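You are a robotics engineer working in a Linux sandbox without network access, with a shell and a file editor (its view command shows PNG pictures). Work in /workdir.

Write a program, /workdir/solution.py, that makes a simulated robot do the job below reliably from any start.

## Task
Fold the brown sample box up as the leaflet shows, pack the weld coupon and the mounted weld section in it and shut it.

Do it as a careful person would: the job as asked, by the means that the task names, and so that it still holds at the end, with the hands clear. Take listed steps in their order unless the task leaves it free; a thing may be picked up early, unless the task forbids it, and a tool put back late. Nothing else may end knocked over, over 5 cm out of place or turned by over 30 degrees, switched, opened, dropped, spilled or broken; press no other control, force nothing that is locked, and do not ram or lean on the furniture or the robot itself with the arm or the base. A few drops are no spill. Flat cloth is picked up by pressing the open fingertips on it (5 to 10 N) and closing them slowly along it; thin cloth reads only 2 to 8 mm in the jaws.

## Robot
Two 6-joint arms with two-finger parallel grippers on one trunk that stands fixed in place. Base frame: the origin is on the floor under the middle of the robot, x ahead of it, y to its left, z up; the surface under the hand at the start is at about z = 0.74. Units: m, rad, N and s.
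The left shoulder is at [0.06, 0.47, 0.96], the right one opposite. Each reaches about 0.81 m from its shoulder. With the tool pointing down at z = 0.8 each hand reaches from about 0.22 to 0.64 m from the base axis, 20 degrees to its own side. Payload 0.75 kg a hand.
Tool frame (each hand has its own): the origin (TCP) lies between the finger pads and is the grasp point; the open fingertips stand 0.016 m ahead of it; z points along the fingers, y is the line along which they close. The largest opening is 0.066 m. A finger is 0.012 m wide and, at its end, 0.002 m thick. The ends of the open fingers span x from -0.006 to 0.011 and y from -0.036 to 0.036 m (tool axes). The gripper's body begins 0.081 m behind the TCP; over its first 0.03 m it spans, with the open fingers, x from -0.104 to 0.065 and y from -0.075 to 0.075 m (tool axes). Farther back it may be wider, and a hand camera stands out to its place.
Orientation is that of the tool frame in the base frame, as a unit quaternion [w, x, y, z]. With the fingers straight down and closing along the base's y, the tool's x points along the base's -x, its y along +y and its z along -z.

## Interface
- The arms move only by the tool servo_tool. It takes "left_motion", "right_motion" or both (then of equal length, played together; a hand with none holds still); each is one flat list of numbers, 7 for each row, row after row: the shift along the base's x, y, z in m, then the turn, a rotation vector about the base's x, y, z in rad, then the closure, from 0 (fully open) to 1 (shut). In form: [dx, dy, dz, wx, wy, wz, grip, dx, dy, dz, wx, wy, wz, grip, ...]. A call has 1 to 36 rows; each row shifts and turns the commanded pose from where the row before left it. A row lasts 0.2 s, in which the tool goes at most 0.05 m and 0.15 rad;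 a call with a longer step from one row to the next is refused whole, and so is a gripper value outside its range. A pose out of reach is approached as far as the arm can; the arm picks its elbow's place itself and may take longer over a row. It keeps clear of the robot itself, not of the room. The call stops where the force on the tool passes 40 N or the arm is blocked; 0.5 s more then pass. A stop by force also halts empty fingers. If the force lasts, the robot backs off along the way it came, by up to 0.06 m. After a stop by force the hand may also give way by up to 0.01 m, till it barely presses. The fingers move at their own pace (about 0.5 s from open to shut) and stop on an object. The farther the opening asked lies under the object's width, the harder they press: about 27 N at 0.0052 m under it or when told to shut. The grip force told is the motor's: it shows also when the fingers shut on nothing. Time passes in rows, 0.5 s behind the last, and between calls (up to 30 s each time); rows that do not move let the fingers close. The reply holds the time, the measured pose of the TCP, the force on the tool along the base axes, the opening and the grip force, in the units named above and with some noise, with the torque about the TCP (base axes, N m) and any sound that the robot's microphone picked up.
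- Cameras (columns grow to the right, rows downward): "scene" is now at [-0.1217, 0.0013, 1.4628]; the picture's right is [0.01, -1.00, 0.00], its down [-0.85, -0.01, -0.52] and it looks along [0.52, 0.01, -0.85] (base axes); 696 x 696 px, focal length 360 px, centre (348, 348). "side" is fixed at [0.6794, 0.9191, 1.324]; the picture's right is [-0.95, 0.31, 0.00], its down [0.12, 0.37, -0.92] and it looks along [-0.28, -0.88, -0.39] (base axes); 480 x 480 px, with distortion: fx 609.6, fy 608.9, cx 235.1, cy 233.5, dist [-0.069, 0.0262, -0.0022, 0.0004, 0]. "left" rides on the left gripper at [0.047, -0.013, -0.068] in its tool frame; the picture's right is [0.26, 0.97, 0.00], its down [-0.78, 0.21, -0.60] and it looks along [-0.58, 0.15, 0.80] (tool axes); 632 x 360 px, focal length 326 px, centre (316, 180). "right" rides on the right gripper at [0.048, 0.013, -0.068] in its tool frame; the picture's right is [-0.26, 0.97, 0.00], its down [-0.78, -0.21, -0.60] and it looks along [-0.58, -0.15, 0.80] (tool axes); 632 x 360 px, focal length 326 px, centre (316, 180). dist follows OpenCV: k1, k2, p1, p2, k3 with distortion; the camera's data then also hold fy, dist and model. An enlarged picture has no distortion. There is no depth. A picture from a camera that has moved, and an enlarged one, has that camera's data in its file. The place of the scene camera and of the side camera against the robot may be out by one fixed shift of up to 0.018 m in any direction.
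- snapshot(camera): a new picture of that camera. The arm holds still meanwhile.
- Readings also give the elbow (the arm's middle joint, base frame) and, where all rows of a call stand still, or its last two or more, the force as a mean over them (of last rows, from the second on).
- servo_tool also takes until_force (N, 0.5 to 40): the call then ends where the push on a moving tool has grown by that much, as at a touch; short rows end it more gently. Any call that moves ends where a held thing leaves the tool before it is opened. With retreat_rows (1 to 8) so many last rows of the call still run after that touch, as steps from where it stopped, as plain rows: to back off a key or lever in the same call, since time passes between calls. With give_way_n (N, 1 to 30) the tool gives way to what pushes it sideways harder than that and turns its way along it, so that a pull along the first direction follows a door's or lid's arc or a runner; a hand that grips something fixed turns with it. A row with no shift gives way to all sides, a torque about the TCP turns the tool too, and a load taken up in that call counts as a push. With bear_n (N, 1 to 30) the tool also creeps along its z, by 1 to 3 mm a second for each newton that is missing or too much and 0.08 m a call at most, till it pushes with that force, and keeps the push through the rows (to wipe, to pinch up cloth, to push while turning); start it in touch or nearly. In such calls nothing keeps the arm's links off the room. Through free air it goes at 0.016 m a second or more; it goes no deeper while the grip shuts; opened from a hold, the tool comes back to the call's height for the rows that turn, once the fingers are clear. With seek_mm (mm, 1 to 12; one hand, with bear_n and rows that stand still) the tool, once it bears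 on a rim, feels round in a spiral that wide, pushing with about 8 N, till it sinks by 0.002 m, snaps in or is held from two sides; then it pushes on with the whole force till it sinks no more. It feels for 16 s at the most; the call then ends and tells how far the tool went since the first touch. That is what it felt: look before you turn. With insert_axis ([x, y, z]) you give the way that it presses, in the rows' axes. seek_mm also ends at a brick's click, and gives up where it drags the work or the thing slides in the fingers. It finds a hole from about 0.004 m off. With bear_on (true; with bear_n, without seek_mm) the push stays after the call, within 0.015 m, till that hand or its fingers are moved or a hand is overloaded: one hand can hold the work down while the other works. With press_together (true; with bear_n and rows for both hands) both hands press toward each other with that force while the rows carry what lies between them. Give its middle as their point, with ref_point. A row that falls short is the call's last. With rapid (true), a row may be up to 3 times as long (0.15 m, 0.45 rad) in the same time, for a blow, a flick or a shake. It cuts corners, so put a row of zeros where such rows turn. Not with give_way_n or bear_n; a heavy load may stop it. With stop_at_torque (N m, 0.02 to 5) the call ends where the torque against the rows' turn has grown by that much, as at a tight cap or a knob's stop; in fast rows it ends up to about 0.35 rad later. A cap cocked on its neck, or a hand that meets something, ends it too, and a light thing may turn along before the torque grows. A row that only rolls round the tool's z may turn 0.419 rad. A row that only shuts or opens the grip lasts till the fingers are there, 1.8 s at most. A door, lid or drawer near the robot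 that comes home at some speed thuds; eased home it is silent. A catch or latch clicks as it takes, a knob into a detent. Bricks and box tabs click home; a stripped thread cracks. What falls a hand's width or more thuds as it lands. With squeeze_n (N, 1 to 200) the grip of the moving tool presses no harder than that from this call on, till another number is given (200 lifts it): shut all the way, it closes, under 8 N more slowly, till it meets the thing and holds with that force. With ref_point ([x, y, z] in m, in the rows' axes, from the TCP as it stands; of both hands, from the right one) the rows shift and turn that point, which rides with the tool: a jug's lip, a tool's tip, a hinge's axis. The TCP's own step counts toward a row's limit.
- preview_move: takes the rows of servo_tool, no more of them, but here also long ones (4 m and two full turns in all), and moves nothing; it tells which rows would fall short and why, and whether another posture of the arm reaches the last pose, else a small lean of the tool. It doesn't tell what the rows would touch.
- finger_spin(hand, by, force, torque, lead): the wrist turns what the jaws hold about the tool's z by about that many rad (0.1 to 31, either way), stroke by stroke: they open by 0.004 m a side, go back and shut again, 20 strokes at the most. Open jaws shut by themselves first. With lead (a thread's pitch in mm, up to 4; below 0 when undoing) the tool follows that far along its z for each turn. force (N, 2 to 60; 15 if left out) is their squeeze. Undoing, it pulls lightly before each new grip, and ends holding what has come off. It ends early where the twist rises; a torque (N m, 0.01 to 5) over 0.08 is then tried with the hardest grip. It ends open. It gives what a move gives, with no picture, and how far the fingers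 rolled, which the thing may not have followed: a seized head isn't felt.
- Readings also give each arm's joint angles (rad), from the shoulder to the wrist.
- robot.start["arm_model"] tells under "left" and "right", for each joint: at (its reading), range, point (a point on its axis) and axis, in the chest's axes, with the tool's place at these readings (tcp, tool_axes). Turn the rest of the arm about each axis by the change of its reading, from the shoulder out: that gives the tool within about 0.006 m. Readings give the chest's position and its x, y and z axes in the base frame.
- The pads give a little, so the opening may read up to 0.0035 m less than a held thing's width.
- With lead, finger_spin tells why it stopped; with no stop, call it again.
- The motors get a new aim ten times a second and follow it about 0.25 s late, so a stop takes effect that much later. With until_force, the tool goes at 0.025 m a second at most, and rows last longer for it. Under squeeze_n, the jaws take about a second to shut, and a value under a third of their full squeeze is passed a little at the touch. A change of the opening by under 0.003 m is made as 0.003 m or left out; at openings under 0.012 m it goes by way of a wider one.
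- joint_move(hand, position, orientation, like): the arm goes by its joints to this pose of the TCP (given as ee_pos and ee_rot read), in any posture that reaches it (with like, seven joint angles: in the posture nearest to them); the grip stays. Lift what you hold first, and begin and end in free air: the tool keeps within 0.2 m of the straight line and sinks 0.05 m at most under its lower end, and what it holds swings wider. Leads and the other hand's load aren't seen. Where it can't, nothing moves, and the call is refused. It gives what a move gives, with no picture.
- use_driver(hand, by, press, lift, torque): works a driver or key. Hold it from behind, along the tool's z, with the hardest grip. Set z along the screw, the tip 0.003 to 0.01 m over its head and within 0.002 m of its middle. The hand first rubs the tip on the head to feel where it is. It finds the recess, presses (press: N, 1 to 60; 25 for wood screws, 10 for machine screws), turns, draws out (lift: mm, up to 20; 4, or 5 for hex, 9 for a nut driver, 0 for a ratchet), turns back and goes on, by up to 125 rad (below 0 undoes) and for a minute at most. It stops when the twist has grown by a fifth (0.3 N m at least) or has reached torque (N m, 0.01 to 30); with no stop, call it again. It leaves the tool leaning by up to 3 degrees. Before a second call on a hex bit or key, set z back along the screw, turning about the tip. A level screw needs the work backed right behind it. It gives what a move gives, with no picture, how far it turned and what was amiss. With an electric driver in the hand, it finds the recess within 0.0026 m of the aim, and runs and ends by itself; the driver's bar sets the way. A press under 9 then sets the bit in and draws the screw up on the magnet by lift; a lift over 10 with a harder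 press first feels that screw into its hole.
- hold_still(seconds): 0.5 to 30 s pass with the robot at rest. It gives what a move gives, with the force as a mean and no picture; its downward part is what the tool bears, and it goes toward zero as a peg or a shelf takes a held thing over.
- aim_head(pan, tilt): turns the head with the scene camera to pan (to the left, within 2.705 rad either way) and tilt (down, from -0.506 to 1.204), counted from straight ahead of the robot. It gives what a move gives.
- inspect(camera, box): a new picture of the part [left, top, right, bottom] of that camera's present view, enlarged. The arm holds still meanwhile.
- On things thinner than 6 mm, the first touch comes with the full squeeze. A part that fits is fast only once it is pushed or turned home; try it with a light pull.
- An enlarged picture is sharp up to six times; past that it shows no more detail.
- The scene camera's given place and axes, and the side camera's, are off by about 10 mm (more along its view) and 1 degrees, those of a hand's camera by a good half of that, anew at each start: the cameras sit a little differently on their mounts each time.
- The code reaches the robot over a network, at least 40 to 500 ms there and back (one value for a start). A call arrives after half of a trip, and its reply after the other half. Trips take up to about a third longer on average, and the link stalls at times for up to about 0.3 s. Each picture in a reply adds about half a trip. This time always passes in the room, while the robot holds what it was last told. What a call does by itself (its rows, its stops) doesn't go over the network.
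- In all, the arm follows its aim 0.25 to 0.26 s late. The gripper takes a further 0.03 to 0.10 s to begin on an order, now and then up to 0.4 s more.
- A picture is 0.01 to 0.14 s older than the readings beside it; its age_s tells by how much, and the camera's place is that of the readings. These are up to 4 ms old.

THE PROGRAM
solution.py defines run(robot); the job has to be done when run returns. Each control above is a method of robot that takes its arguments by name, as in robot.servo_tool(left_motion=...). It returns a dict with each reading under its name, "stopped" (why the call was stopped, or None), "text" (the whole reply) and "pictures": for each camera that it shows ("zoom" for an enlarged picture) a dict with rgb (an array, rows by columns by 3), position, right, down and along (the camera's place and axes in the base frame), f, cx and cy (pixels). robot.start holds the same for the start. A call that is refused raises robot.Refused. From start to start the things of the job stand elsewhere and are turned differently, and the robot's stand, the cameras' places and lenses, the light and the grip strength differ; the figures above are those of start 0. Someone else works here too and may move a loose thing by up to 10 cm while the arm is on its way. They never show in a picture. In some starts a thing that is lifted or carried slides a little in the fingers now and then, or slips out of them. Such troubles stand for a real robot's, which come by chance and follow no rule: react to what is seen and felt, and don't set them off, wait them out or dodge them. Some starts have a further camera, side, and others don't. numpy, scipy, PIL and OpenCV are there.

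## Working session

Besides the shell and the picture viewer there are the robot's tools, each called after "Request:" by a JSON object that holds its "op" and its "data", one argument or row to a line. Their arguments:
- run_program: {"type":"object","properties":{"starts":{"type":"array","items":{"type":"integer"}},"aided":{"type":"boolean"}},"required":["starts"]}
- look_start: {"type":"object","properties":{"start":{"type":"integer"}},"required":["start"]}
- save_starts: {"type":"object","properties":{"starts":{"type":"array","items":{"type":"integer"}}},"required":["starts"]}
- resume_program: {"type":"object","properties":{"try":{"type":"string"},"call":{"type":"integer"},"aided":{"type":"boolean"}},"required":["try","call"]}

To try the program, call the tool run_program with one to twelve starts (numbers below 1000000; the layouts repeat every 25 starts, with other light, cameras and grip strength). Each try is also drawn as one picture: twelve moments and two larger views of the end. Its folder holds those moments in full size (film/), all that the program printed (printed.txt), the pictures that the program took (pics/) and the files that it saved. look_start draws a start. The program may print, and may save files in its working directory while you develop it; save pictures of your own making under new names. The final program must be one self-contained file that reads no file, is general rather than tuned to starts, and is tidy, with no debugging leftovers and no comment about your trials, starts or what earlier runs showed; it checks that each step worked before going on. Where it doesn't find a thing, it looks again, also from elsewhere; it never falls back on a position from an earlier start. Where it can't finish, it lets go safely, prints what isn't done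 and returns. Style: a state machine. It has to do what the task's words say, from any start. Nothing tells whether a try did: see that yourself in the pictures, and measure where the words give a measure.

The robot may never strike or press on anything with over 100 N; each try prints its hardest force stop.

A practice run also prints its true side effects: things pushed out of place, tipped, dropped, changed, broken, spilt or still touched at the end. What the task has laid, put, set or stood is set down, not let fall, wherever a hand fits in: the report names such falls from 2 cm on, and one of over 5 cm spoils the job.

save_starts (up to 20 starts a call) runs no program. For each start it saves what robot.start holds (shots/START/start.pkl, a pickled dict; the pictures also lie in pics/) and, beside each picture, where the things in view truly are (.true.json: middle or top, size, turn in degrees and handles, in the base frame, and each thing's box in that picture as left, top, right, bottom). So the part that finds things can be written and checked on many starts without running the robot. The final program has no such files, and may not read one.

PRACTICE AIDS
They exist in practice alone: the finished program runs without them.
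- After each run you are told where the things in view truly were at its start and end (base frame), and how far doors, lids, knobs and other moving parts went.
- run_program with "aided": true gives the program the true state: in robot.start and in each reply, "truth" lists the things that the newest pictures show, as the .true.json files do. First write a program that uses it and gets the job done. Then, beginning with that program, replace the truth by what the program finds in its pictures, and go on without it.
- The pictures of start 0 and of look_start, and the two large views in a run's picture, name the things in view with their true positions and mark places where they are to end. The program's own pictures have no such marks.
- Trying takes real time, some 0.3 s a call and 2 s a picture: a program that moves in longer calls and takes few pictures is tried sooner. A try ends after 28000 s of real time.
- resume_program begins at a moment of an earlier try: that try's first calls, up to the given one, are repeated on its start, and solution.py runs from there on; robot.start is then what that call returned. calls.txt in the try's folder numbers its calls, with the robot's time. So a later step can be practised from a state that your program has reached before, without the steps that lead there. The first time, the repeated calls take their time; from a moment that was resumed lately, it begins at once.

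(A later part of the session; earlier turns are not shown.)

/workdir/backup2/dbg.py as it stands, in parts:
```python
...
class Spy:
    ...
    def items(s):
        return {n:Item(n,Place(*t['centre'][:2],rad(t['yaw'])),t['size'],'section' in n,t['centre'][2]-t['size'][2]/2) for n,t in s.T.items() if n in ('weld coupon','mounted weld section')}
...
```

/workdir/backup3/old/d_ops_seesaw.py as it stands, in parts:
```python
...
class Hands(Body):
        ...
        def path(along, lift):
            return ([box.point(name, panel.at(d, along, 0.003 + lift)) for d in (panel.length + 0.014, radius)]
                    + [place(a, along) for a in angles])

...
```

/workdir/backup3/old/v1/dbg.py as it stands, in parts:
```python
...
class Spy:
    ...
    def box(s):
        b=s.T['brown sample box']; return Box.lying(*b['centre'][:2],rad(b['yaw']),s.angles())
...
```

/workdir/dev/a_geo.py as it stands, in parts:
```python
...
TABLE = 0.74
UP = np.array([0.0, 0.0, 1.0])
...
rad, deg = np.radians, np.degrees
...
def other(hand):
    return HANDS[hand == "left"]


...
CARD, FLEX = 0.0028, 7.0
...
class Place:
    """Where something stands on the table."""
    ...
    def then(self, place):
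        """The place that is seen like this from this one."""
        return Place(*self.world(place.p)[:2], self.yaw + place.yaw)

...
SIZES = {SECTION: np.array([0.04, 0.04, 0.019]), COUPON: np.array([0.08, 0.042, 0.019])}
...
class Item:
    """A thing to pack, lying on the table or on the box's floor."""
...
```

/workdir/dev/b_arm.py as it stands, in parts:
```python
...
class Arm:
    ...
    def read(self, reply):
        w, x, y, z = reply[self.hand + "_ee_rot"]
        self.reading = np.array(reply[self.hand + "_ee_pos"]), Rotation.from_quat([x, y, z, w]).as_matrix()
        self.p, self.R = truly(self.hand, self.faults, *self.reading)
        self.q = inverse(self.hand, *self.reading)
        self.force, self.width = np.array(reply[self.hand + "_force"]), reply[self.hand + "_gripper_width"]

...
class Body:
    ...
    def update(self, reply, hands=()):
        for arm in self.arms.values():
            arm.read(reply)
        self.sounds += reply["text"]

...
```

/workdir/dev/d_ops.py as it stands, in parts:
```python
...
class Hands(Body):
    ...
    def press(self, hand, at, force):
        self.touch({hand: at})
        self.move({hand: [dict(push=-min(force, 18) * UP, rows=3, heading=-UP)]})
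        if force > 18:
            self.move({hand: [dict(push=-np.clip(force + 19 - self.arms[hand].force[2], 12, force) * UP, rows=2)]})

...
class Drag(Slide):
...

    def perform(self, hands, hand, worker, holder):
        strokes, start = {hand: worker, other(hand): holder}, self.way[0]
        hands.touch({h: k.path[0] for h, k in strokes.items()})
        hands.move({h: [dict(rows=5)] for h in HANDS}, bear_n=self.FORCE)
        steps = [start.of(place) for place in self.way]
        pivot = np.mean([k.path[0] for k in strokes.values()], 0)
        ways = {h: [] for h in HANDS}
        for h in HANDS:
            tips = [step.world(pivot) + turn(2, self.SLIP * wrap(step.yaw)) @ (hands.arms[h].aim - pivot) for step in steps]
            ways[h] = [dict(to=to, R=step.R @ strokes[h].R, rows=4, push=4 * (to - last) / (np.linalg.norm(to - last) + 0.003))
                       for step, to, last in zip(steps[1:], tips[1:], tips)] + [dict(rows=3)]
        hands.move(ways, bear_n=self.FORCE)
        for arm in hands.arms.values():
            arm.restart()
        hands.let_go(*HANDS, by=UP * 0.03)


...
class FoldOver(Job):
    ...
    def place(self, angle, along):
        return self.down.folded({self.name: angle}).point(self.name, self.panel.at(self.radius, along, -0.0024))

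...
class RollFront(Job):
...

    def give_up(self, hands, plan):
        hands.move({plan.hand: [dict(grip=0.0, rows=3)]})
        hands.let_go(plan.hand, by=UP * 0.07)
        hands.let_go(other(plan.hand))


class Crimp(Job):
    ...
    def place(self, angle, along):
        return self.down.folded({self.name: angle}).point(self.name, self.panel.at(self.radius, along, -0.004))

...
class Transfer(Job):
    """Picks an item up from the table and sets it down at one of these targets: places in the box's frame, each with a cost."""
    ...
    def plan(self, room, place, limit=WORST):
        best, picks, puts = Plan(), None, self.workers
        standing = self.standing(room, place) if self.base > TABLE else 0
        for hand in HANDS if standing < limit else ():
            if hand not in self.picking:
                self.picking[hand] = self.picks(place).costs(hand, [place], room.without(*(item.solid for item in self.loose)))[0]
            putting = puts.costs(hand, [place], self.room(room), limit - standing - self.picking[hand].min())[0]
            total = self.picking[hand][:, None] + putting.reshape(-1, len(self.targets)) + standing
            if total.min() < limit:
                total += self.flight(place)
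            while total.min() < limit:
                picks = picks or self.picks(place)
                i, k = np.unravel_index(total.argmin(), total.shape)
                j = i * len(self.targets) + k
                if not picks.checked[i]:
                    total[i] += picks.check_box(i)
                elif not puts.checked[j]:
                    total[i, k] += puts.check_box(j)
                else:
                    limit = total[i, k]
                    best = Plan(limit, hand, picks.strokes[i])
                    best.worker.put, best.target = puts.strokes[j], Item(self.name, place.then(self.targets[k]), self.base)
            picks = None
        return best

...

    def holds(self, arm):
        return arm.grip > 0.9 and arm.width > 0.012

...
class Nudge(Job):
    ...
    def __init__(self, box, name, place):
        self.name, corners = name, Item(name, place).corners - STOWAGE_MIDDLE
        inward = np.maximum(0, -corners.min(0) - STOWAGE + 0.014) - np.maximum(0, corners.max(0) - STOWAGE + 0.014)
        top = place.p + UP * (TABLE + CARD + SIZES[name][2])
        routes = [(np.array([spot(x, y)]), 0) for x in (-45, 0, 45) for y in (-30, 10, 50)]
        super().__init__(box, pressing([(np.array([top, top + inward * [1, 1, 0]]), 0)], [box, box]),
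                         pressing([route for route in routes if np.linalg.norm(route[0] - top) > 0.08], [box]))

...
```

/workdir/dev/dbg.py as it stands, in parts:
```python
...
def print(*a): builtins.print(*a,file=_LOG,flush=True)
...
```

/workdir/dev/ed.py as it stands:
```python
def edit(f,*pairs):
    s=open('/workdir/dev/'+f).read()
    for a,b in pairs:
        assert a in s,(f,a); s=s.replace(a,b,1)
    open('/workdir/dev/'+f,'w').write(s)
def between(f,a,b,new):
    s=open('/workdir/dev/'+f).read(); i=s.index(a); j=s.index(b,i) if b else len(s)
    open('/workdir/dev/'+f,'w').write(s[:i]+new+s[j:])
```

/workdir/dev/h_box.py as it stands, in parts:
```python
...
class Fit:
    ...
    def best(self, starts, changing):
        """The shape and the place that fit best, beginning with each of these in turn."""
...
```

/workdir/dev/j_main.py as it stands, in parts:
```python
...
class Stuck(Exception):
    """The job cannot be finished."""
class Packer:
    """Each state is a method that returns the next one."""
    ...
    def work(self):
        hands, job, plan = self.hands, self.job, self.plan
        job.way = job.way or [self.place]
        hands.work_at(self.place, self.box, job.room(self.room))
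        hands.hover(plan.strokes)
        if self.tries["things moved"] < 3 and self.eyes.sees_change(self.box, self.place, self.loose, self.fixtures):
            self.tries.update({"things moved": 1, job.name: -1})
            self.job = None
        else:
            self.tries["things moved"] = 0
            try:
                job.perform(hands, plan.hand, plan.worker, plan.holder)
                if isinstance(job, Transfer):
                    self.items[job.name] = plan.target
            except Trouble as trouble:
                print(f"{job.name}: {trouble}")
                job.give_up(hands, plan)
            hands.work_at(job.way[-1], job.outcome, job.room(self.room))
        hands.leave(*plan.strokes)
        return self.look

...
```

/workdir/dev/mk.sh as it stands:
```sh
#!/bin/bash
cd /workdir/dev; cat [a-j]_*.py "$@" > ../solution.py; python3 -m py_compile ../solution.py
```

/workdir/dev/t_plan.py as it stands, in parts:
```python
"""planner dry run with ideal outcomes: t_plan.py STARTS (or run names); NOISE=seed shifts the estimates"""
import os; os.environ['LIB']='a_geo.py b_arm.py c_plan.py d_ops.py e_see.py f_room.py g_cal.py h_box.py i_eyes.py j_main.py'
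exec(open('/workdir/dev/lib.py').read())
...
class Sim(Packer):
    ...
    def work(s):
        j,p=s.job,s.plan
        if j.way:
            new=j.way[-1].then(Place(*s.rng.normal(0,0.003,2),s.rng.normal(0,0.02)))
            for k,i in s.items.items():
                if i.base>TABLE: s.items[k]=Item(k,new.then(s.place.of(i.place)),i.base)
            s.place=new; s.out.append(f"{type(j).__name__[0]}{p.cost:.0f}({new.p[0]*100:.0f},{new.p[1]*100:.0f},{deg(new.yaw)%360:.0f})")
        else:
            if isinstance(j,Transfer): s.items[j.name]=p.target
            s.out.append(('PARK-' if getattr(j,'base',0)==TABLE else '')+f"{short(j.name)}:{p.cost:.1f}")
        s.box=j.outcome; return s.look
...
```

```bash
cd /workdir/dev; cat > /tmp/e2.py <<'E'
exec(open('/workdir/dev/ed.py').read())
edit('c_plan.py',
('''    def give_up(self, hands, plan):
        """Lets go''','''    def moved(self, place, plan):
        """The items that the job moves, as they should lie afterwards."""
        return []

    def give_up(self, hands, plan):
        """Lets go'''))
edit('d_ops.py',
('''                    best.worker.put, best.target = puts.strokes[j], Item(self.name, place.then(self.targets[k]), self.base)
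''','''                    best.worker.put, best.target = puts.strokes[j], self.targets[k]
'''),
('''    def holds(self, arm):''','''    def moved(self, place, plan):
        return [Item(self.name, place.then(plan.target), self.base)]

    def holds(self, arm):'''),
('''        top = place.p + UP * (TABLE + CARD + SIZES[name][2])
''','''        top, self.target = place.p + UP * (TABLE + CARD + SIZES[name][2]), Place(*(place.p + inward)[:2], place.yaw)
'''),
('''    def perform(self, hands, hand, worker, holder):
        hands.press(other(hand), holder.path[0], 14)
        hands.press(hand, worker.path[0], 5)''','''    def moved(self, place, plan):
        return [Item(self.name, place.then(self.target), TABLE + CARD)]

    def perform(self, hands, hand, worker, holder):
        hands.press(other(hand), holder.path[0], 14)
        hands.press(hand, worker.path[0], 5)'''))
edit('j_main.py',
('''                if isinstance(job, Transfer):
                    self.items[job.name] = plan.target
''','''                self.items.update({item.name: item for item in job.moved(self.place, plan)})
'''))
edit('t_plan.py',("if isinstance(j,Transfer): s.items[j.name]=p.target","s.items.update({i.name:i for i in j.moved(s.place,p)})"))
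E
python3 /tmp/e2.py; cat > x_tmp.py <<'E'

Packer.open_stages=lambda s: []
def packing(box,item,loose):
    return Transfer(box,item,loose,[(Place(0.069,-0.055,rad(a)),0) for a in range(0,360,30)] if item.round else [(Place(-0.068,0.04,rad(a)),0) for a in (90,270)],TABLE+CARD)
def Shut(box): raise Stuck('test over')
E
cat x_fake.py fake.py x_truth.py; (OMP_NUM_THREADS=1 python3 t_plan.py 9 20 > /tmp/sim1.txt 2>&1 &) ; ./mk.sh dbg.py x_truth.py x_fake.py x_tmp.py && OMP_NUM_THREADS=1 timeout 400 python3 fake.py 0; grep -v "^[0-9]" /tmp/fake/out.txt | cut -c1-200
```

```text
def _fcal(s,room):
    first,x=s.sight_blank(); s.hands.work_at(Place(*x[:3]),Box(),room)
    for h in HANDS:
        for q in viewpoints(h,Place(*x[:3]),room): s.hands.travel({h:(q,0.0)}); print('  vp',h,_ints(deg(q)),_ints(forward(h,q)[0]*1000))
        s.hands.home(h)
    return s.robot.place()
Eyes.calibrate=_fcal
_w2=Packer.work
def _fwork(s):
    j=s.job; p=s.plan; n=_w2(s); r=s.hands.robot; T=r.r.s['truth']; inv={v:k for k,v in TN.items()}
    T[:]=[t for t in T if 'now' not in t]+[{'name':'brown sample box '+inv.get(k,k),'now':a,'pivot':[9,9,9]} for k,a in j.outcome.angles.items()]
    for t in T:
        if t['name']=='brown sample box': t['centre'][:2]=j.way[-1].p[:2]; t['yaw']=deg(j.way[-1].yaw)
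        if t['name']==j.name: t['centre'][:2]=p.target.place.p[:2]; t['yaw']=deg(p.target.place.yaw)
        elif t['name'] in s.items and s.items[t['name']].base>TABLE: P=j.way[-1].then(j.way[0].of(s.items[t['name']].place)); t['centre'][:2]=P.p[:2]; t['yaw']=deg(P.yaw)
    return n
Packer.work=_fwork
Eyes.bare_table=lambda s,p: p
Transfer.holds=lambda s,a: True
"""kinematic stand-in that only catches Python errors: fake.py [start]"""
import sys,os,json,glob,pickle,runpy,numpy as np
from scipy.spatial.transform import Rotation as Rot
os.environ['FAKE']='1'
st=int(sys.argv[1]) if len(sys.argv)>1 else 10
class Fake:
    class Refused(Exception): pass
    def __init__(s):
        s.start=pickle.load(open(f'/workdir/shots/{st}/start.pkl','rb'))
        d=json.load(open(f'/workdir/shots/{st}/pics/000_scene.true.json')); s.start['truth']=d if isinstance(d,list) else d['things']
        if len(sys.argv)>4:
            for t in s.start['truth']:
                if t['name']=='brown sample box': t['centre'][:2]=map(float,sys.argv[2:4]); t['yaw']=float(sys.argv[4])
                for a in sys.argv[5:]:
                    if t['name'].endswith(a.split('=')[0].replace('_',' ')): t['now']=float(a.split('=')[1])
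        for f in glob.glob(f'/workdir/shots/{st}/pics/*.true.json'): s.start['truth']+=[t for t in json.load(open(f))['things'] if t['name'] not in [u['name'] for u in s.start['truth']]]
        s.s=dict(s.start); s.s['text']=''; s.s['stopped']=None
        s.P={h:np.array(s.s[h+'_ee_pos']) for h in('left','right')}; s.R={h:Rot.from_quat(np.roll(s.s[h+'_ee_rot'],-1)) for h in s.P}
    def servo_tool(s,**k):
        for h in s.P:
            if h+'_motion' not in k: continue
            M=np.array(k[h+'_motion']).reshape(-1,7); assert len(M)<=36 and np.isfinite(M).all()
            assert np.linalg.norm(M[:,:3],axis=1).max()<=.05 and np.linalg.norm(M[:,3:6],axis=1).max()<=.15 and 0<=M[:,6].min() and M[:,6].max()<=1
            for r in M: s.P[h]=s.P[h]+r[:3]; s.R[h]=Rot.from_rotvec(r[3:6])*s.R[h]
            p=s.P[h].copy(); w=0.033*(1-M[-1,6]); low=min(s.R[h].apply([0,y,0.016])[2] for y in(w,-w)); p[2]=max(p[2],0.742-low)
            s.s[h+'_ee_pos']=p.tolist(); s.s[h+'_ee_rot']=np.roll(s.R[h].as_quat(),1).tolist(); s.s[h+'_gripper_width']=2*w
        return dict(s.s)
    def inspect(s,**k): return {**s.s,'pictures':{'zoom':s.start['pictures']['scene']}}
    def __getattr__(s,n): return lambda **k: dict(s.s)
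os.makedirs('/tmp/fake',exist_ok=True); os.chdir('/tmp/fake')
for f in glob.glob('*'): os.remove(f)
runpy.run_path('/workdir/solution.py')['run'](Fake())

def find_box(s,before,after,way,room):
    r=s.robot; s.view(np.vstack([way[-1].world(b.cloud()) for b in (before,after)]),0.05); n=r.n; s.view(NEARBY)
    keep('box',n=n,before=before.angles,after=after.angles,way=[tup(p) for p in way],T=dict(r.T))
    print('  look',r.n,r.news())
    return Box({k:np.float64(v) for k,v in {**after.angles,**r.angles()}.items()}),s.gauge.then(r.place())
def find_items(s,box,place,room,known):
    r=s.robot; out={}
    for n in SIZES:
        t=r.T[n]; P=s.gauge.then(Place(*t['centre'][:2],rad(t['yaw']))); out[n]=Item(n,P,TABLE+CARD*bool(abs(place.local(P.p)).max()<0.08))
        if n not in known or known[n].place.apart(P)>0.004: s.view(out[n].corners,0.05); keep('item',n=r.n,name=n,T=dict(r.T))
        if n not in known or known[n].place.apart(P)>0.004: print('  item',n,pl(P),t['tilt'],pl(known[n].place) if n in known else '')
    return out
def sees_change(s,box,place,loose,room):
    r=s.robot; s.view(NEARBY); keep('hover',n=r.n,angles=box.angles,place=tup(place),T=dict(r.T))
    moved=s.gauge.then(r.place()).apart(place)>0.005 or any(np.linalg.norm(s.gauge.world(np.array(r.T[i.name]['centre']))[:2]-i.place.p[:2])>0.005 for i in loose)
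    if moved: print('  MOVED',r.n)
    return moved
Eyes.find_box,Eyes.find_items,Eyes.sees_change=find_box,find_items,sees_change
  vp left [-68 42 66 28 36 -131] [354 -116 903]
  vp left [-40 49 59 -53 34 -129] [525 -45 903]
  vp left [-48 35 87 -73 22 -51] [427 -39 903]
  vp left [-46 41 63 -29 62 12] [407 -9 903]
  vp left [-75 28 98 72 49 28] [332 9 903]
  vp left [-71 56 58 64 50 45] [404 -93 843]
  vp left [-51 27 87 6 36 78] [422 37 903]
  vp left [-54 47 56 11 36 133] [482 -70 903]
  vp right [-4 -27 149 7 44 -146] [282 -469 903]
  vp right [25 29 93 8 44 -145] [506 -239 843]
  vp right [50 61 41 -35 102 -79] [474 -152 843]
  vp right [63 -6 142 -44 67 -77] [264 -351 903]
  vp right [-14 15 129 40 66 11] [324 -415 843]
  vp right [32 8 123 51 12 59] [431 -201 903]
  vp right [40 40 73 -14 59 149] [505 -152 843]
  vp right [23 -31 156 -8 25 159] [286 -388 903]
  calibrated 31 (432,-221,137) (432,-221,137) [[-1.0, 0.0, 0.24], [-0.7, 0.72, 0.14], [0.43, -0.9, -0.67], [0.72, -0.69, -0.84], [0.71, 0.7, -0.62]] []
  look 33 box=(432,-221,137.0,0)
  item mounted weld section (384,5,178) 0 
  item weld coupon (432,88,180) 0 
  do 35 t=0 cpu=4 Transfer mounted weld section 0.5 (432,-221,137)  r dir-19 tilt15 q[50 55 61 16 60 105] |Traceback (most recent call last):
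  File "/workdir/dev/fake.py", line 32, in <module>
    runpy.run_path('/workdir/solution.py')['run'](Fake())
    ~~~~~~~~~~~~~~~~~~~~~~~~~~~~~~~~~~~~~~~~~~~~~^^^^^^^^
  File "/workdir/solution.py", line 2568, in run
    Packer(Spy(robot)).run()
    ~~~~~~~~~~~~~~~~~~~~~~^^
  File "/workdir/solution.py", line 2305, in run
    state = state()
  File "/workdir/solution.py", line 2602, in _fwork
    if t['name']==j.name: t['centre'][:2]=p.target.place.p[:2]; t['yaw']=deg(p.target.place.yaw)
                                          ^^^^^^^^^^^^^^
AttributeError: 'Place' object has no attribute 'place'
```

```bash
cd /workdir/dev; python3 - <<'E'
exec(open('/workdir/dev/ed.py').read())
edit('x_fake.py',("t['centre'][:2]=p.target.place.p[:2]; t['yaw']=deg(p.target.place.yaw)","G=j.moved(s.place,p)[0].place; t['centre'][:2]=G.p[:2]; t['yaw']=deg(G.yaw)"))
E
./mk.sh dbg.py x_truth.py x_fake.py x_tmp.py && OMP_NUM_THREADS=1 timeout 400 python3 fake.py 0; grep -v "^[0-9]\|  vp" /tmp/fake/out.txt | cut -c1-200; cat /tmp/sim1.txt
```

```text
  calibrated 31 (432,-221,137) (432,-221,137) [[-1.0, 0.0, 0.24], [-0.7, 0.72, 0.14], [0.43, -0.9, -0.67], [0.72, -0.69, -0.84], [0.71, 0.7, -0.62]] []
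  look 33 box=(432,-221,137.0,0)
  item mounted weld section (384,5,178) 0 
  item weld coupon (432,88,180) 0 
  do 35 t=0 cpu=4 Transfer mounted weld section 0.5 (432,-221,137)  r dir-19 tilt15 q[50 55 61 16 60 105] |
  look 55 box=(432,-221,np.float64(136.88155713346586),0)
  do 55 t=0 cpu=6 Drag move the box 1.4 (432,-221,137) ->(392,-161,137) l dir180 tilt38 q[-65 56 66 32 25 -2] | r dir0 tilt0 q[19 37 96 0 47 -118] |
  look 72 box=(392,-161,np.float64(136.88155713346586),0)
  do 72 t=0 cpu=6 Nudge mounted weld section 0.2 (392,-161,137)  l dir150 tilt30 q[-57 50 71 -16 31 -118] | r dir0 tilt0 q[36 32 106 0 42 79] |
  look 97 
  do 97 t=0 cpu=8 Drag move the box 1.4 (392,-161,137) ->(392,-161,187) l dir-135 tilt20 q[-56 62 46 19 61 -67] | r dir0 tilt0 q[42 25 121 0 34 -50] |
  look 114 box=(392,-161,np.float64(186.88155713346586),0)
  do 114 t=0 cpu=8 Drag move the box 2.2 (392,-161,187) ->(372,-161,237) l dir90 tilt38 q[-56 61 56 -32 32 5] | r dir0 tilt0 q[18 28 115 0 37 -79] |
  look 132 box=(372,-161,np.float64(236.8815571334659),0)
  do 132 t=0 cpu=9 Drag move the box 3.2 (372,-161,237) ->(332,-101,267) l dir0 tilt20 q[-51 62 48 -21 66 126] | r dir90 tilt20 q[30 44 85 -26 45 -9] |
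  look 150 box=(332,-101,np.float64(266.88155713346583),0)
  do 150 t=0 cpu=9 Transfer weld coupon 0.6 (332,-101,267)  l dir93 tilt15 q[-51 44 82 16 45 119] |
  look 172 
  do 172 t=0 cpu=10 Nudge weld coupon 0.3 (332,-101,267)  l dir0 tilt15 q[-54 53 61 -11 55 -106] | r dir180 tilt30 q[34 33 114 60 27 74] |
  look 197 
cannot go on: test over
not done: shut the box
```

```bash
cd /workdir/dev; cat > x_tmp.py <<'E'

_packing=packing
def packing(box,item,loose):
    job=_packing(box,item,loose)
    if box.load: return job
    bad=[(Place(s*0.067,-0.02,rad(a)),0) for s in (-1,1) for a in range(0,360,30)] if item.round else [(Place(s*0.03,-0.029,rad(a)),0) for s in (-1,1) for a in (90,270)]
    return Transfer(box,item,loose,bad+[(p,1.2) for p in job.targets],TABLE+CARD)
E
sleep 100; cat /tmp/sim1.txt; ./mk.sh dbg.py x_truth.py x_fake.py x_tmp.py && OMP_NUM_THREADS=1 timeout 450 python3 fake.py 1; grep -v "^[0-9]\|  vp\|look" /tmp/fake/out.txt | cut -c1-120
```

```text
9 47s PARK-cou:2.3 D0(44,0,164) D0(46,4,162) lid:0.2 D3(50,-2,135) D1(52,-5,121) Rs:0.8 C0(42,-2,223) Ls:1.2 Rfe:1.0 Lfe:1.5 C0(42,-9,161) fw:0.5 roll:0.8 Lbe:0.6 C0(41,-3,221) Rbe:2.2 C0(47,3,141) Lw:0.6 flap:0.8 C0(59,-15,90) Rw:0.8 C0(49,-10,49) bw:3.3 C0(45,-3,89) cou:1.3 C0(49,-0,39) sec:4.2 C0(49,-3,8) shut:0.0
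20 38s D4(38,1,177) lid:0.2 D3(46,-11,147) Rs:1.2 PARK-sec:1.2 PARK-cou:0.7 C2(52,1,116) C0(52,4,118) Ls:1.8 C0(38,1,187) Lfe:0.4 C0(47,0,156) Rfe:0.8 C0(39,-9,173) fw:0.5 roll:0.5 Lbe:0.5 C0(39,0,213) Rbe:2.2 C0(47,9,153) flap:0.7 Lw:1.2 C2(62,0,114) Rw:1.1 C1(50,3,133) bw:3.3 cou:0.3 sec:1.6 C0(48,4,164) shut:0.0
  calibrated 29 (417,-56,187) (417,-56,187) [[-1.0, 0.0, 0.24], [-0.01, 1.0, -0.53], [0.02, -1.0, -0.74], [0.86, -0.51, 
  item mounted weld section (574,281,3) 0 
  item weld coupon (362,224,52) 0 
  do 33 t=0 cpu=5 Drag move the box 0.0 (417,-56,187) ->(497,64,157) l dir0 tilt0 q[-54 40 90 0 50 74] | r dir0 tilt0 q[
  do 50 t=0 cpu=5 RaiseLid lid 0.2 (497,64,157)  r dir-90 tilt12 q[36 29 113 13 29 47] | l dir120 tilt30 q[-46 57 61 -28
  do 74 t=0 cpu=9 Drag move the box 1.8 (497,64,157) ->(517,-26,127) l dir-90 tilt20 q[-49 47 80 20 65 -37] | r dir-45 t
  do 90 t=0 cpu=9 FoldOver right side 1.0 (517,-26,127)  l dir150 tilt50 q[-29 43 98 -85 38 15] | r dir-30 tilt30 q[34 2
  do 127 t=0 cpu=11 Carry move the box 1.9 (517,-26,127) ->(517,34,117) r dir-85 tilt30 q[55 46 78 -14 27 -150] |
  do 142 t=0 cpu=12 FoldOver left side 1.2 (517,34,117)  r dir-30 tilt50 q[24 56 68 64 50 -36] | l dir180 tilt15 q[-62 5
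  do 183 t=0 cpu=12 Carry move the box 0.0 (517,34,117) ->(517,34,147) l dir0 tilt3 q[-41 53 58 1 72 111] |
  do 196 t=0 cpu=13 FoldEar right front ear 0.8 (517,34,147)  l dir-96 tilt10 q[-37 45 74 11 61 -112] | r dir-90 tilt30 
  do 217 t=0 cpu=14 Carry move the box 0.0 (517,34,147) ->(397,-26,197) l dir0 tilt3 q[-42 51 62 0 70 81] |
  do 230 t=0 cpu=14 FoldEar left front ear 0.7 (397,-26,197)  l dir-84 tilt10 q[-44 57 51 4 81 40] | r dir-150 tilt15 q[
  do 251 t=0 cpu=15 Carry move the box 0.0 (397,-26,197) ->(417,-86,177) r dir0 tilt3 q[55 37 89 2 56 -54] |
  do 264 t=0 cpu=16 FoldOver front wall 0.5 (417,-86,177)  l dir75 tilt50 q[-29 48 87 -65 56 23] | r dir-90 tilt15 q[20 
  do 302 t=0 cpu=16 RollFront inner wall 0.5 (417,-86,177)  l dir180 tilt14 q[-49 35 89 14 47 126] | r dir-90 tilt30 q[3
  do 341 t=0 cpu=17 FoldEar left back ear 0.5 (417,-86,177)  r dir102 tilt10 q[34 49 66 -10 69 -61] | l dir120 tilt15 q[
  do 363 t=0 cpu=24 Carry move the box 0.0 (417,-86,177) ->(397,4,217) r dir180 tilt0 q[53 32 98 0 49 -34] |
  do 376 t=0 cpu=24 FoldEar right back ear 2.2 (397,4,217)  r dir78 tilt20 q[52 41 85 -20 65 127] | l dir30 tilt15 q[-44
  do 397 t=0 cpu=28 Carry move the box 0.0 (397,4,217) ->(337,4,267) r dir180 tilt0 q[54 39 85 0 55 -74] |
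  do 411 t=0 cpu=29 FoldOver right wing 0.7 (337,4,267)  r dir165 tilt50 q[23 49 85 78 36 -32] | l dir30 tilt30 q[-40 55
  do 448 t=0 cpu=29 FoldOver left wing 1.5 (337,4,267)  l dir15 tilt50 q[-23 53 76 -70 42 26] | r dir150 tilt30 q[40 53 
  do 486 t=0 cpu=34 Carry move the box 0.0 (337,4,267) ->(337,-206,327) r dir180 tilt0 q[50 41 82 0 57 53] |
  do 499 t=0 cpu=35 FoldOver flap 1.0 (337,-206,327)  l dir-60 tilt50 q[-29 50 82 -70 47 45] | r dir120 tilt30 q[37 49 7
  do 539 t=0 cpu=45 Carry move the box 0.0 (337,-206,327) ->(357,-176,347) r dir180 tilt0 q[34 34 94 0 51 -24] |
  do 552 t=0 cpu=50 CreaseBack back wall 3.3 (357,-176,347)  r dir90 tilt40 q[19 31 115 76 34 -124] | l dir-30 tilt30 q[
  do 578 t=0 cpu=53 Carry move the box 0.0 (357,-176,347) ->(357,-26,297) r dir180 tilt0 q[39 43 78 0 59 -39] |
  do 591 t=0 cpu=54 Transfer weld coupon 0.0 (357,-26,297)  l dir0 tilt0 q[-39 29 111 0 40 -91] |
  do 612 t=0 cpu=62 Carry move the box 0.0 (357,-26,297) ->(357,-26,267) l dir0 tilt0 q[-58 40 84 0 56 -85] |
  do 625 t=0 cpu=63 Nudge weld coupon 1.3 (357,-26,267)  l dir0 tilt42 q[-50 38 102 -78 28 111] | r dir-150 tilt15 q[46 
  do 651 t=0 cpu=63 Transfer mounted weld section 1.0 (357,-26,267)  l dir-24 tilt15 q[-14 56 57 -16 70 -71] |
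  do 672 t=0 cpu=64 Carry move the box 0.0 (357,-26,267) ->(377,-26,187) r dir180 tilt0 q[47 39 86 0 55 -130] |
  do 686 t=0 cpu=65 Shut shut 0.0 (377,-26,187)  r dir-90 tilt30 q[4 22 115 39 52 -30] | l dir90 tilt56 q[-43 37 111 -11
done: the box is folded, packed and shut
```

```bash
cd /workdir/dev; ./mk.sh dbg.py x_cmp.py x_tmp.py && grep -c "_fwork" ../solution.py; python3 -c "
import runpy,os; os.chdir('/tmp/fake'); runpy.run_path('/workdir/solution.py'); print('ok')"
```

```text
0
ok
```

Request:
{"op": "run_program", "data": {
  "starts": [1,3,6,9],
  "aided": true
}}

```text
start 1: the program ran to its end; ended at 1538 s after 736 calls; force stops 0; side effects: none; picture: runs/057_start1/film.png
truly, at the start (base frame, m): brown sample box middle [0.417, -0.056, 0.741], turned -173.0 degrees; weld coupon middle [0.362, 0.224, 0.749], turned 52.0 degrees; brown sample box inside top [0.417, -0.058, 0.743], turned -173.0 degrees; mounted weld section middle [0.574, 0.281, 0.749], turned 3.0 degrees; brown sample box inner wall middle [0.396, 0.102, 0.741], turned to 0.0 degrees (shut 90.0, open 0.0); brown sample box right side middle [0.302, -0.071, 0.741], turned to 0.0 degrees (shut 90.0, open 0.0); brown sample box wall top middle [0.399, 0.076, 0.741], turned to -0.0 degrees (shut 90.0, open 0.0); brown sample box left front ear middle [0.517, 0.065, 0.741], turned to -0.0 degrees (shut 90.0, open 0.0); brown sample box right back ear middle [0.316, -0.176, 0.741], turned to 0.0 degrees (shut 90.0, open 0.0); brown sample box front wall middle [0.403, 0.048, 0.741], turned to -0.0 degrees (shut 90.0, open 0.0); brown sample box right front ear middle [0.288, 0.035, 0.741], turned to -0.0 degrees (shut 90.0, open 0.0); brown sample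 box back wall middle [0.43, -0.161, 0.741], turned to -0.0 degrees (shut 90.0, open 0.0); brown sample box right lid wing middle [0.339, -0.278, 0.741], turned to 0.0 degrees (shut 90.0, open 0.0); brown sample box lid middle [0.443, -0.261, 0.741], turned to 0.0 degrees (shut 90.0, open 0.0); brown sample box left side middle [0.531, -0.041, 0.741], turned to 0.0 degrees (shut 90.0, open 0.0); brown sample box left back ear middle [0.545, -0.146, 0.741], turned to 0.0 degrees (shut 90.0, open 0.0)
truly, at the end (base frame, m): brown sample box middle [0.404, 0.076, 0.741], turned 16.0 degrees; weld coupon middle [0.388, 0.045, 0.752], turned -74.0 degrees; brown sample box inside top [0.403, 0.078, 0.743], turned 16.0 degrees; mounted weld section middle [0.438, 0.12, 0.752], turned 48.0 degrees; brown sample box back wall middle [0.381, 0.156, 0.766], turned to 87.5 degrees (shut 90.0, open 0.0); brown sample box left back ear middle [0.32, 0.134, 0.766], turned to 89.4 degrees (shut 90.0, open 0.0); brown sample box right back ear middle [0.444, 0.169, 0.766], turned to 89.4 degrees (shut 90.0, open 0.0); brown sample box lid middle [0.402, 0.083, 0.787], turned to 94.5 degrees (shut 90.0, open 0.0)
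truly, parts that move: brown sample box inner wall turns from 90 (shut) to 0 (open) degrees: 0 at the start, 0 to 109.2 on the way, 84.8 at the end; brown sample box right side turns from 90 (shut) to 0 (open) degrees: 0 at the start, 0 to 156.8 on the way, 89.7 at the end; brown sample box wall top turns from 90 (shut) to 0 (open) degrees: -0 at the start, -0.1 to 98.7 on the way, 94.3 at the end; brown sample box left front ear turns from 90 (shut) to 0 (open) degrees: -0 at the start, -72.6 to 155.2 on the way, 89.6 at the end; brown sample box right back ear turns from 90 (shut) to 0 (open) degrees: 0 at the start, -65 to 148.4 on the way, 89.4 at the end; brown sample box front wall turns from 90 (shut) to 0 (open) degrees: -0 at the start, -0 to 90.6 on the way, 89.4 at the end; brown sample box right front ear turns from 90 (shut) to 0 (open) degrees: -0 at the start, -65.1 to 155.3 on the way, 89.6 at the end; brown sample box back wall turns from 90 (shut) to 0 (open) degrees: -0 at the start, -2.5 to 90.5 on the way, 87.5 at the end

start 3: the program ran to its end; ended at 1504 s after 706 calls; force stops 0; side effects: none; picture: runs/057_start3/film.png
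truly, at the start (base frame, m): brown sample box middle [0.443, -0.053, 0.741], turned 155.0 degrees; weld coupon middle [0.413, 0.255, 0.749], turned -85.0 degrees; brown sample box inside top [0.442, -0.054, 0.743], turned 155.0 degrees; mounted weld section middle [0.446, 0.36, 0.749], turned 32.0 degrees; brown sample box right side middle [0.339, -0.003, 0.741], turned to 0.0 degrees (shut 90.0, open 0.0); brown sample box right back ear middle [0.294, -0.098, 0.741], turned to 0.0 degrees (shut 90.0, open 0.0); brown sample box right front ear middle [0.385, 0.094, 0.741], turned to -0.0 degrees (shut 90.0, open 0.0); brown sample box inner wall middle [0.512, 0.092, 0.741], turned to 0.0 degrees (shut 90.0, open 0.0); brown sample box back wall middle [0.398, -0.148, 0.741], turned to -0.0 degrees (shut 90.0, open 0.0); brown sample box right lid wing middle [0.258, -0.196, 0.741], turned to 0.0 degrees (shut 90.0, open 0.0); brown sample box wall top middle [0.5, 0.068, 0.741], turned to -0.0 degrees (shut 90.0, open 0.0); brown sample box lid middle [0.354, -0.239, 0.741], turned to 0.0 degrees (shut 90.0, open 0.0); brown sample box front wall middle [0.489, 0.043, 0.741], turned to -0.0 degrees (shut 90.0, open 0.0); brown sample box left side middle [0.548, -0.102, 0.741], turned to 0.0 degrees (shut 90.0, open 0.0); brown sample box left back ear middle [0.502, -0.197, 0.741], turned to 0.0 degrees (shut 90.0, open 0.0); brown sample box lid flap middle [0.313, -0.325, 0.741], turned to 0.0 degrees (shut 90.0, open 0.0)
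truly, at the end (base frame, m): brown sample box middle [0.473, 0.073, 0.741], turned 159.0 degrees; weld coupon middle [0.46, 0.107, 0.752], turned 68.0 degrees; brown sample box inside top [0.473, 0.071, 0.743], turned 159.0 degrees; mounted weld section middle [0.504, 0.029, 0.752], turned 161.0 degrees; brown sample box right front ear middle [0.443, 0.169, 0.766], turned to 89.6 degrees (shut 90.0, open 0.0); brown sample box right side middle [0.388, 0.106, 0.766], turned to 89.8 degrees (shut 90.0, open 0.0); brown sample box wall top middle [0.502, 0.146, 0.789], turned to 94.9 degrees (shut 90.0, open 0.0); brown sample box right lid wing middle [0.392, 0.099, 0.768], turned to 94.6 degrees (shut 90.0, open 0.0); brown sample box front wall middle [0.503, 0.149, 0.766], turned to 89.4 degrees (shut 90.0, open 0.0); brown sample box inner wall middle [0.5, 0.143, 0.765], turned to 84.3 degrees (shut 90.0, open 0.0); brown sample box lid flap middle [0.499, 0.138, 0.763], turned to 84.8 degrees (shut 90.0, open 0.0)
truly, parts that move: brown sample box right side turns from 90 (shut) to 0 (open) degrees: 0 at the start, 0 to 158.5 on the way, 89.8 at the end; brown sample box right back ear turns from 90 (shut) to 0 (open) degrees: 0 at the start, -70.1 to 148.5 on the way, 89.4 at the end; brown sample box right front ear turns from 90 (shut) to 0 (open) degrees: -0 at the start, -70.1 to 156.4 on the way, 89.6 at the end; brown sample box inner wall turns from 90 (shut) to 0 (open) degrees: 0 at the start, 0 to 109.1 on the way, 84.3 at the end; brown sample box back wall turns from 90 (shut) to 0 (open) degrees: -0 at the start, -2.6 to 90.5 on the way, 87.5 at the end; brown sample box right lid wing turns from 90 (shut) to 0 (open) degrees: 0 at the start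, 0 to 163.5 on the way, 94.6 at the end; brown sample box wall top turns from 90 (shut) to 0 (open) degrees: -0 at the start, -0.1 to 98.4 on the way, 94.9 at the end; brown sample box lid turns from 90 (shut) to 0 (open) degrees: 0 at the start, 0 to 94.9 on the way, 94.9 at the end

start 6: the program ran to its end; ended at 1672 s after 677 calls; force stops 0; side effects: none; picture: runs/057_start6/film.png
truly, at the start (base frame, m): brown sample box middle [0.427, -0.057, 0.741], turned -154.0 degrees; weld coupon middle [0.644, 0.204, 0.749], turned -98.0 degrees; brown sample box inside top [0.428, -0.059, 0.743], turned -154.0 degrees; mounted weld section middle [0.487, 0.238, 0.749], turned 114.0 degrees; brown sample box inner wall middle [0.357, 0.087, 0.741], turned to 0.0 degrees (shut 90.0, open 0.0); brown sample box wall top middle [0.369, 0.063, 0.741], turned to -0.0 degrees (shut 90.0, open 0.0); brown sample box right side middle [0.323, -0.108, 0.741], turned to 0.0 degrees (shut 90.0, open 0.0); brown sample box left front ear middle [0.484, 0.09, 0.741], turned to -0.0 degrees (shut 90.0, open 0.0); brown sample box right front ear middle [0.276, -0.011, 0.741], turned to -0.0 degrees (shut 90.0, open 0.0); brown sample box front wall middle [0.381, 0.038, 0.741], turned to -0.0 degrees (shut 90.0, open 0.0); brown sample box right back ear middle [0.369, -0.202, 0.741], turned to 0.0 degrees (shut 90.0, open 0.0); brown sample box back wall middle [0.473, -0.152, 0.741], turned to -0.0 degrees (shut 90.0, open 0.0); brown sample box left side middle [0.531, -0.007, 0.741], turned to 0.0 degrees (shut 90.0, open 0.0); brown sample box right lid wing middle [0.423, -0.292, 0.741], turned to 0.0 degrees (shut 90.0, open 0.0); brown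 sample box lid middle [0.517, -0.243, 0.741], turned to 0.0 degrees (shut 90.0, open 0.0); brown sample box left back ear middle [0.577, -0.101, 0.741], turned to 0.0 degrees (shut 90.0, open 0.0)
truly, at the end (base frame, m): brown sample box middle [0.495, 0.057, 0.741], turned 145.0 degrees; weld coupon middle [0.501, 0.011, 0.752], turned -36.0 degrees; brown sample box inside top [0.494, 0.055, 0.743], turned 145.0 degrees; mounted weld section middle [0.457, 0.112, 0.752], turned 48.0 degrees; brown sample box right front ear middle [0.489, 0.157, 0.766], turned to 89.6 degrees (shut 90.0, open 0.0); brown sample box right side middle [0.42, 0.109, 0.766], turned to 89.8 degrees (shut 90.0, open 0.0); brown sample box right lid wing middle [0.422, 0.102, 0.768], turned to 92.6 degrees (shut 90.0, open 0.0)
truly, parts that move: brown sample box inner wall turns from 90 (shut) to 0 (open) degrees: 0 at the start, 0 to 109.4 on the way, 84.4 at the end; brown sample box wall top turns from 90 (shut) to 0 (open) degrees: -0 at the start, -0.1 to 97.9 on the way, 94.7 at the end; brown sample box right side turns from 90 (shut) to 0 (open) degrees: 0 at the start, 0 to 158.4 on the way, 89.8 at the end; brown sample box left front ear turns from 90 (shut) to 0 (open) degrees: -0 at the start, -70.1 to 154.5 on the way, 89.6 at the end; brown sample box right front ear turns from 90 (shut) to 0 (open) degrees: -0 at the start, -70.1 to 154.3 on the way, 89.6 at the end; brown sample box front wall turns from 90 (shut) to 0 (open) degrees: -0 at the start, -0 to 90.9 on the way, 89.4 at the end; brown sample box right back ear turns from 90 (shut) to 0 (open) degrees: 0 at the start, -70 to 145.9 on the way, 89.4 at the end; brown sample box back wall turns from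 90 (shut) to 0 (open) degrees: -0 at the start, -2.5 to 90.5 on the way, 87.6 at the end

start 9: the program ran to its end; ended at 1863 s after 884 calls; force stops 0; side effects: none; picture: runs/057_start9/film.png
truly, at the start (base frame, m): brown sample box middle [0.362, -0.177, 0.741], turned 164.0 degrees; weld coupon middle [0.517, 0.048, 0.749], turned 12.0 degrees; brown sample box inside top [0.361, -0.179, 0.743], turned 164.0 degrees; mounted weld section middle [0.67, 0.137, 0.749], turned 95.0 degrees; brown sample box left side middle [0.473, -0.209, 0.741], turned to 0.0 degrees (shut 90.0, open 0.0); brown sample box front wall middle [0.39, -0.076, 0.741], turned to -0.0 degrees (shut 90.0, open 0.0); brown sample box back wall middle [0.333, -0.279, 0.741], turned to -0.0 degrees (shut 90.0, open 0.0); brown sample box wall top middle [0.398, -0.049, 0.741], turned to -0.0 degrees (shut 90.0, open 0.0); brown sample box left front ear middle [0.502, -0.105, 0.741], turned to -0.0 degrees (shut 90.0, open 0.0); brown sample box right side middle [0.25, -0.146, 0.741], turned to 0.0 degrees (shut 90.0, open 0.0); brown sample box left back ear middle [0.444, -0.31, 0.741], turned to 0.0 degrees (shut 90.0, open 0.0); brown sample box inner wall middle [0.405, -0.023, 0.741], turned to 0.0 degrees (shut 90.0, open 0.0); brown sample box right front ear middle [0.28, -0.042, 0.741], turned to -0.0 degrees (shut 90.0, open 0.0); brown sample box right back ear middle [0.222, -0.247, 0.741], turned to 0.0 degrees (shut 90.0, open 0.0); brown sample box lid middle [0.305, -0.376, 0.741], turned to 0.0 degrees (shut 90.0, open 0.0); brown sample box left lid wing middle [0.406, -0.407, 0.741], turned to 0.0 degrees (shut 90.0, open 0.0)
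truly, at the end (base frame, m): brown sample box middle [0.456, 0.035, 0.741], turned 176.0 degrees; weld coupon middle [0.485, 0.057, 0.752], turned 87.0 degrees; brown sample box inside top [0.456, 0.033, 0.743], turned 176.0 degrees; mounted weld section middle [0.409, 0.004, 0.752], turned -30.0 degrees; sample box leaflet middle [0.636, -0.428, 0.873], turned -141.0 degrees; brown sample box right front ear middle [0.399, 0.117, 0.766], turned to 89.6 degrees (shut 90.0, open 0.0); brown sample box wall top middle [0.461, 0.113, 0.789], turned to 93.5 degrees (shut 90.0, open 0.0)
truly, parts that move: brown sample box left side turns from 90 (shut) to 0 (open) degrees: 0 at the start, 0 to 148.4 on the way, 89.3 at the end; brown sample box front wall turns from 90 (shut) to 0 (open) degrees: -0 at the start, -0.2 to 90.6 on the way, 89.4 at the end; brown sample box back wall turns from 90 (shut) to 0 (open) degrees: -0 at the start, -2.6 to 90.5 on the way, 87.5 at the end; brown sample box wall top turns from 90 (shut) to 0 (open) degrees: -0 at the start, -0.1 to 98.4 on the way, 93.5 at the end; brown sample box left front ear turns from 90 (shut) to 0 (open) degrees: -0 at the start, -35.7 to 154.7 on the way, 89.6 at the end; brown sample box right side turns from 90 (shut) to 0 (open) degrees: 0 at the start, 0 to 148.8 on the way, 89.6 at the end; brown sample box left back ear turns from 90 (shut) to 0 (open) degrees: 0 at the start, -35.6 to 148.8 on the way, 89.4 at the end; brown sample box inner wall turns from 90 (shut) to 0 (open) degrees: 0 at the start, 0 to 109.3 on the way, 85.7 at the end
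```

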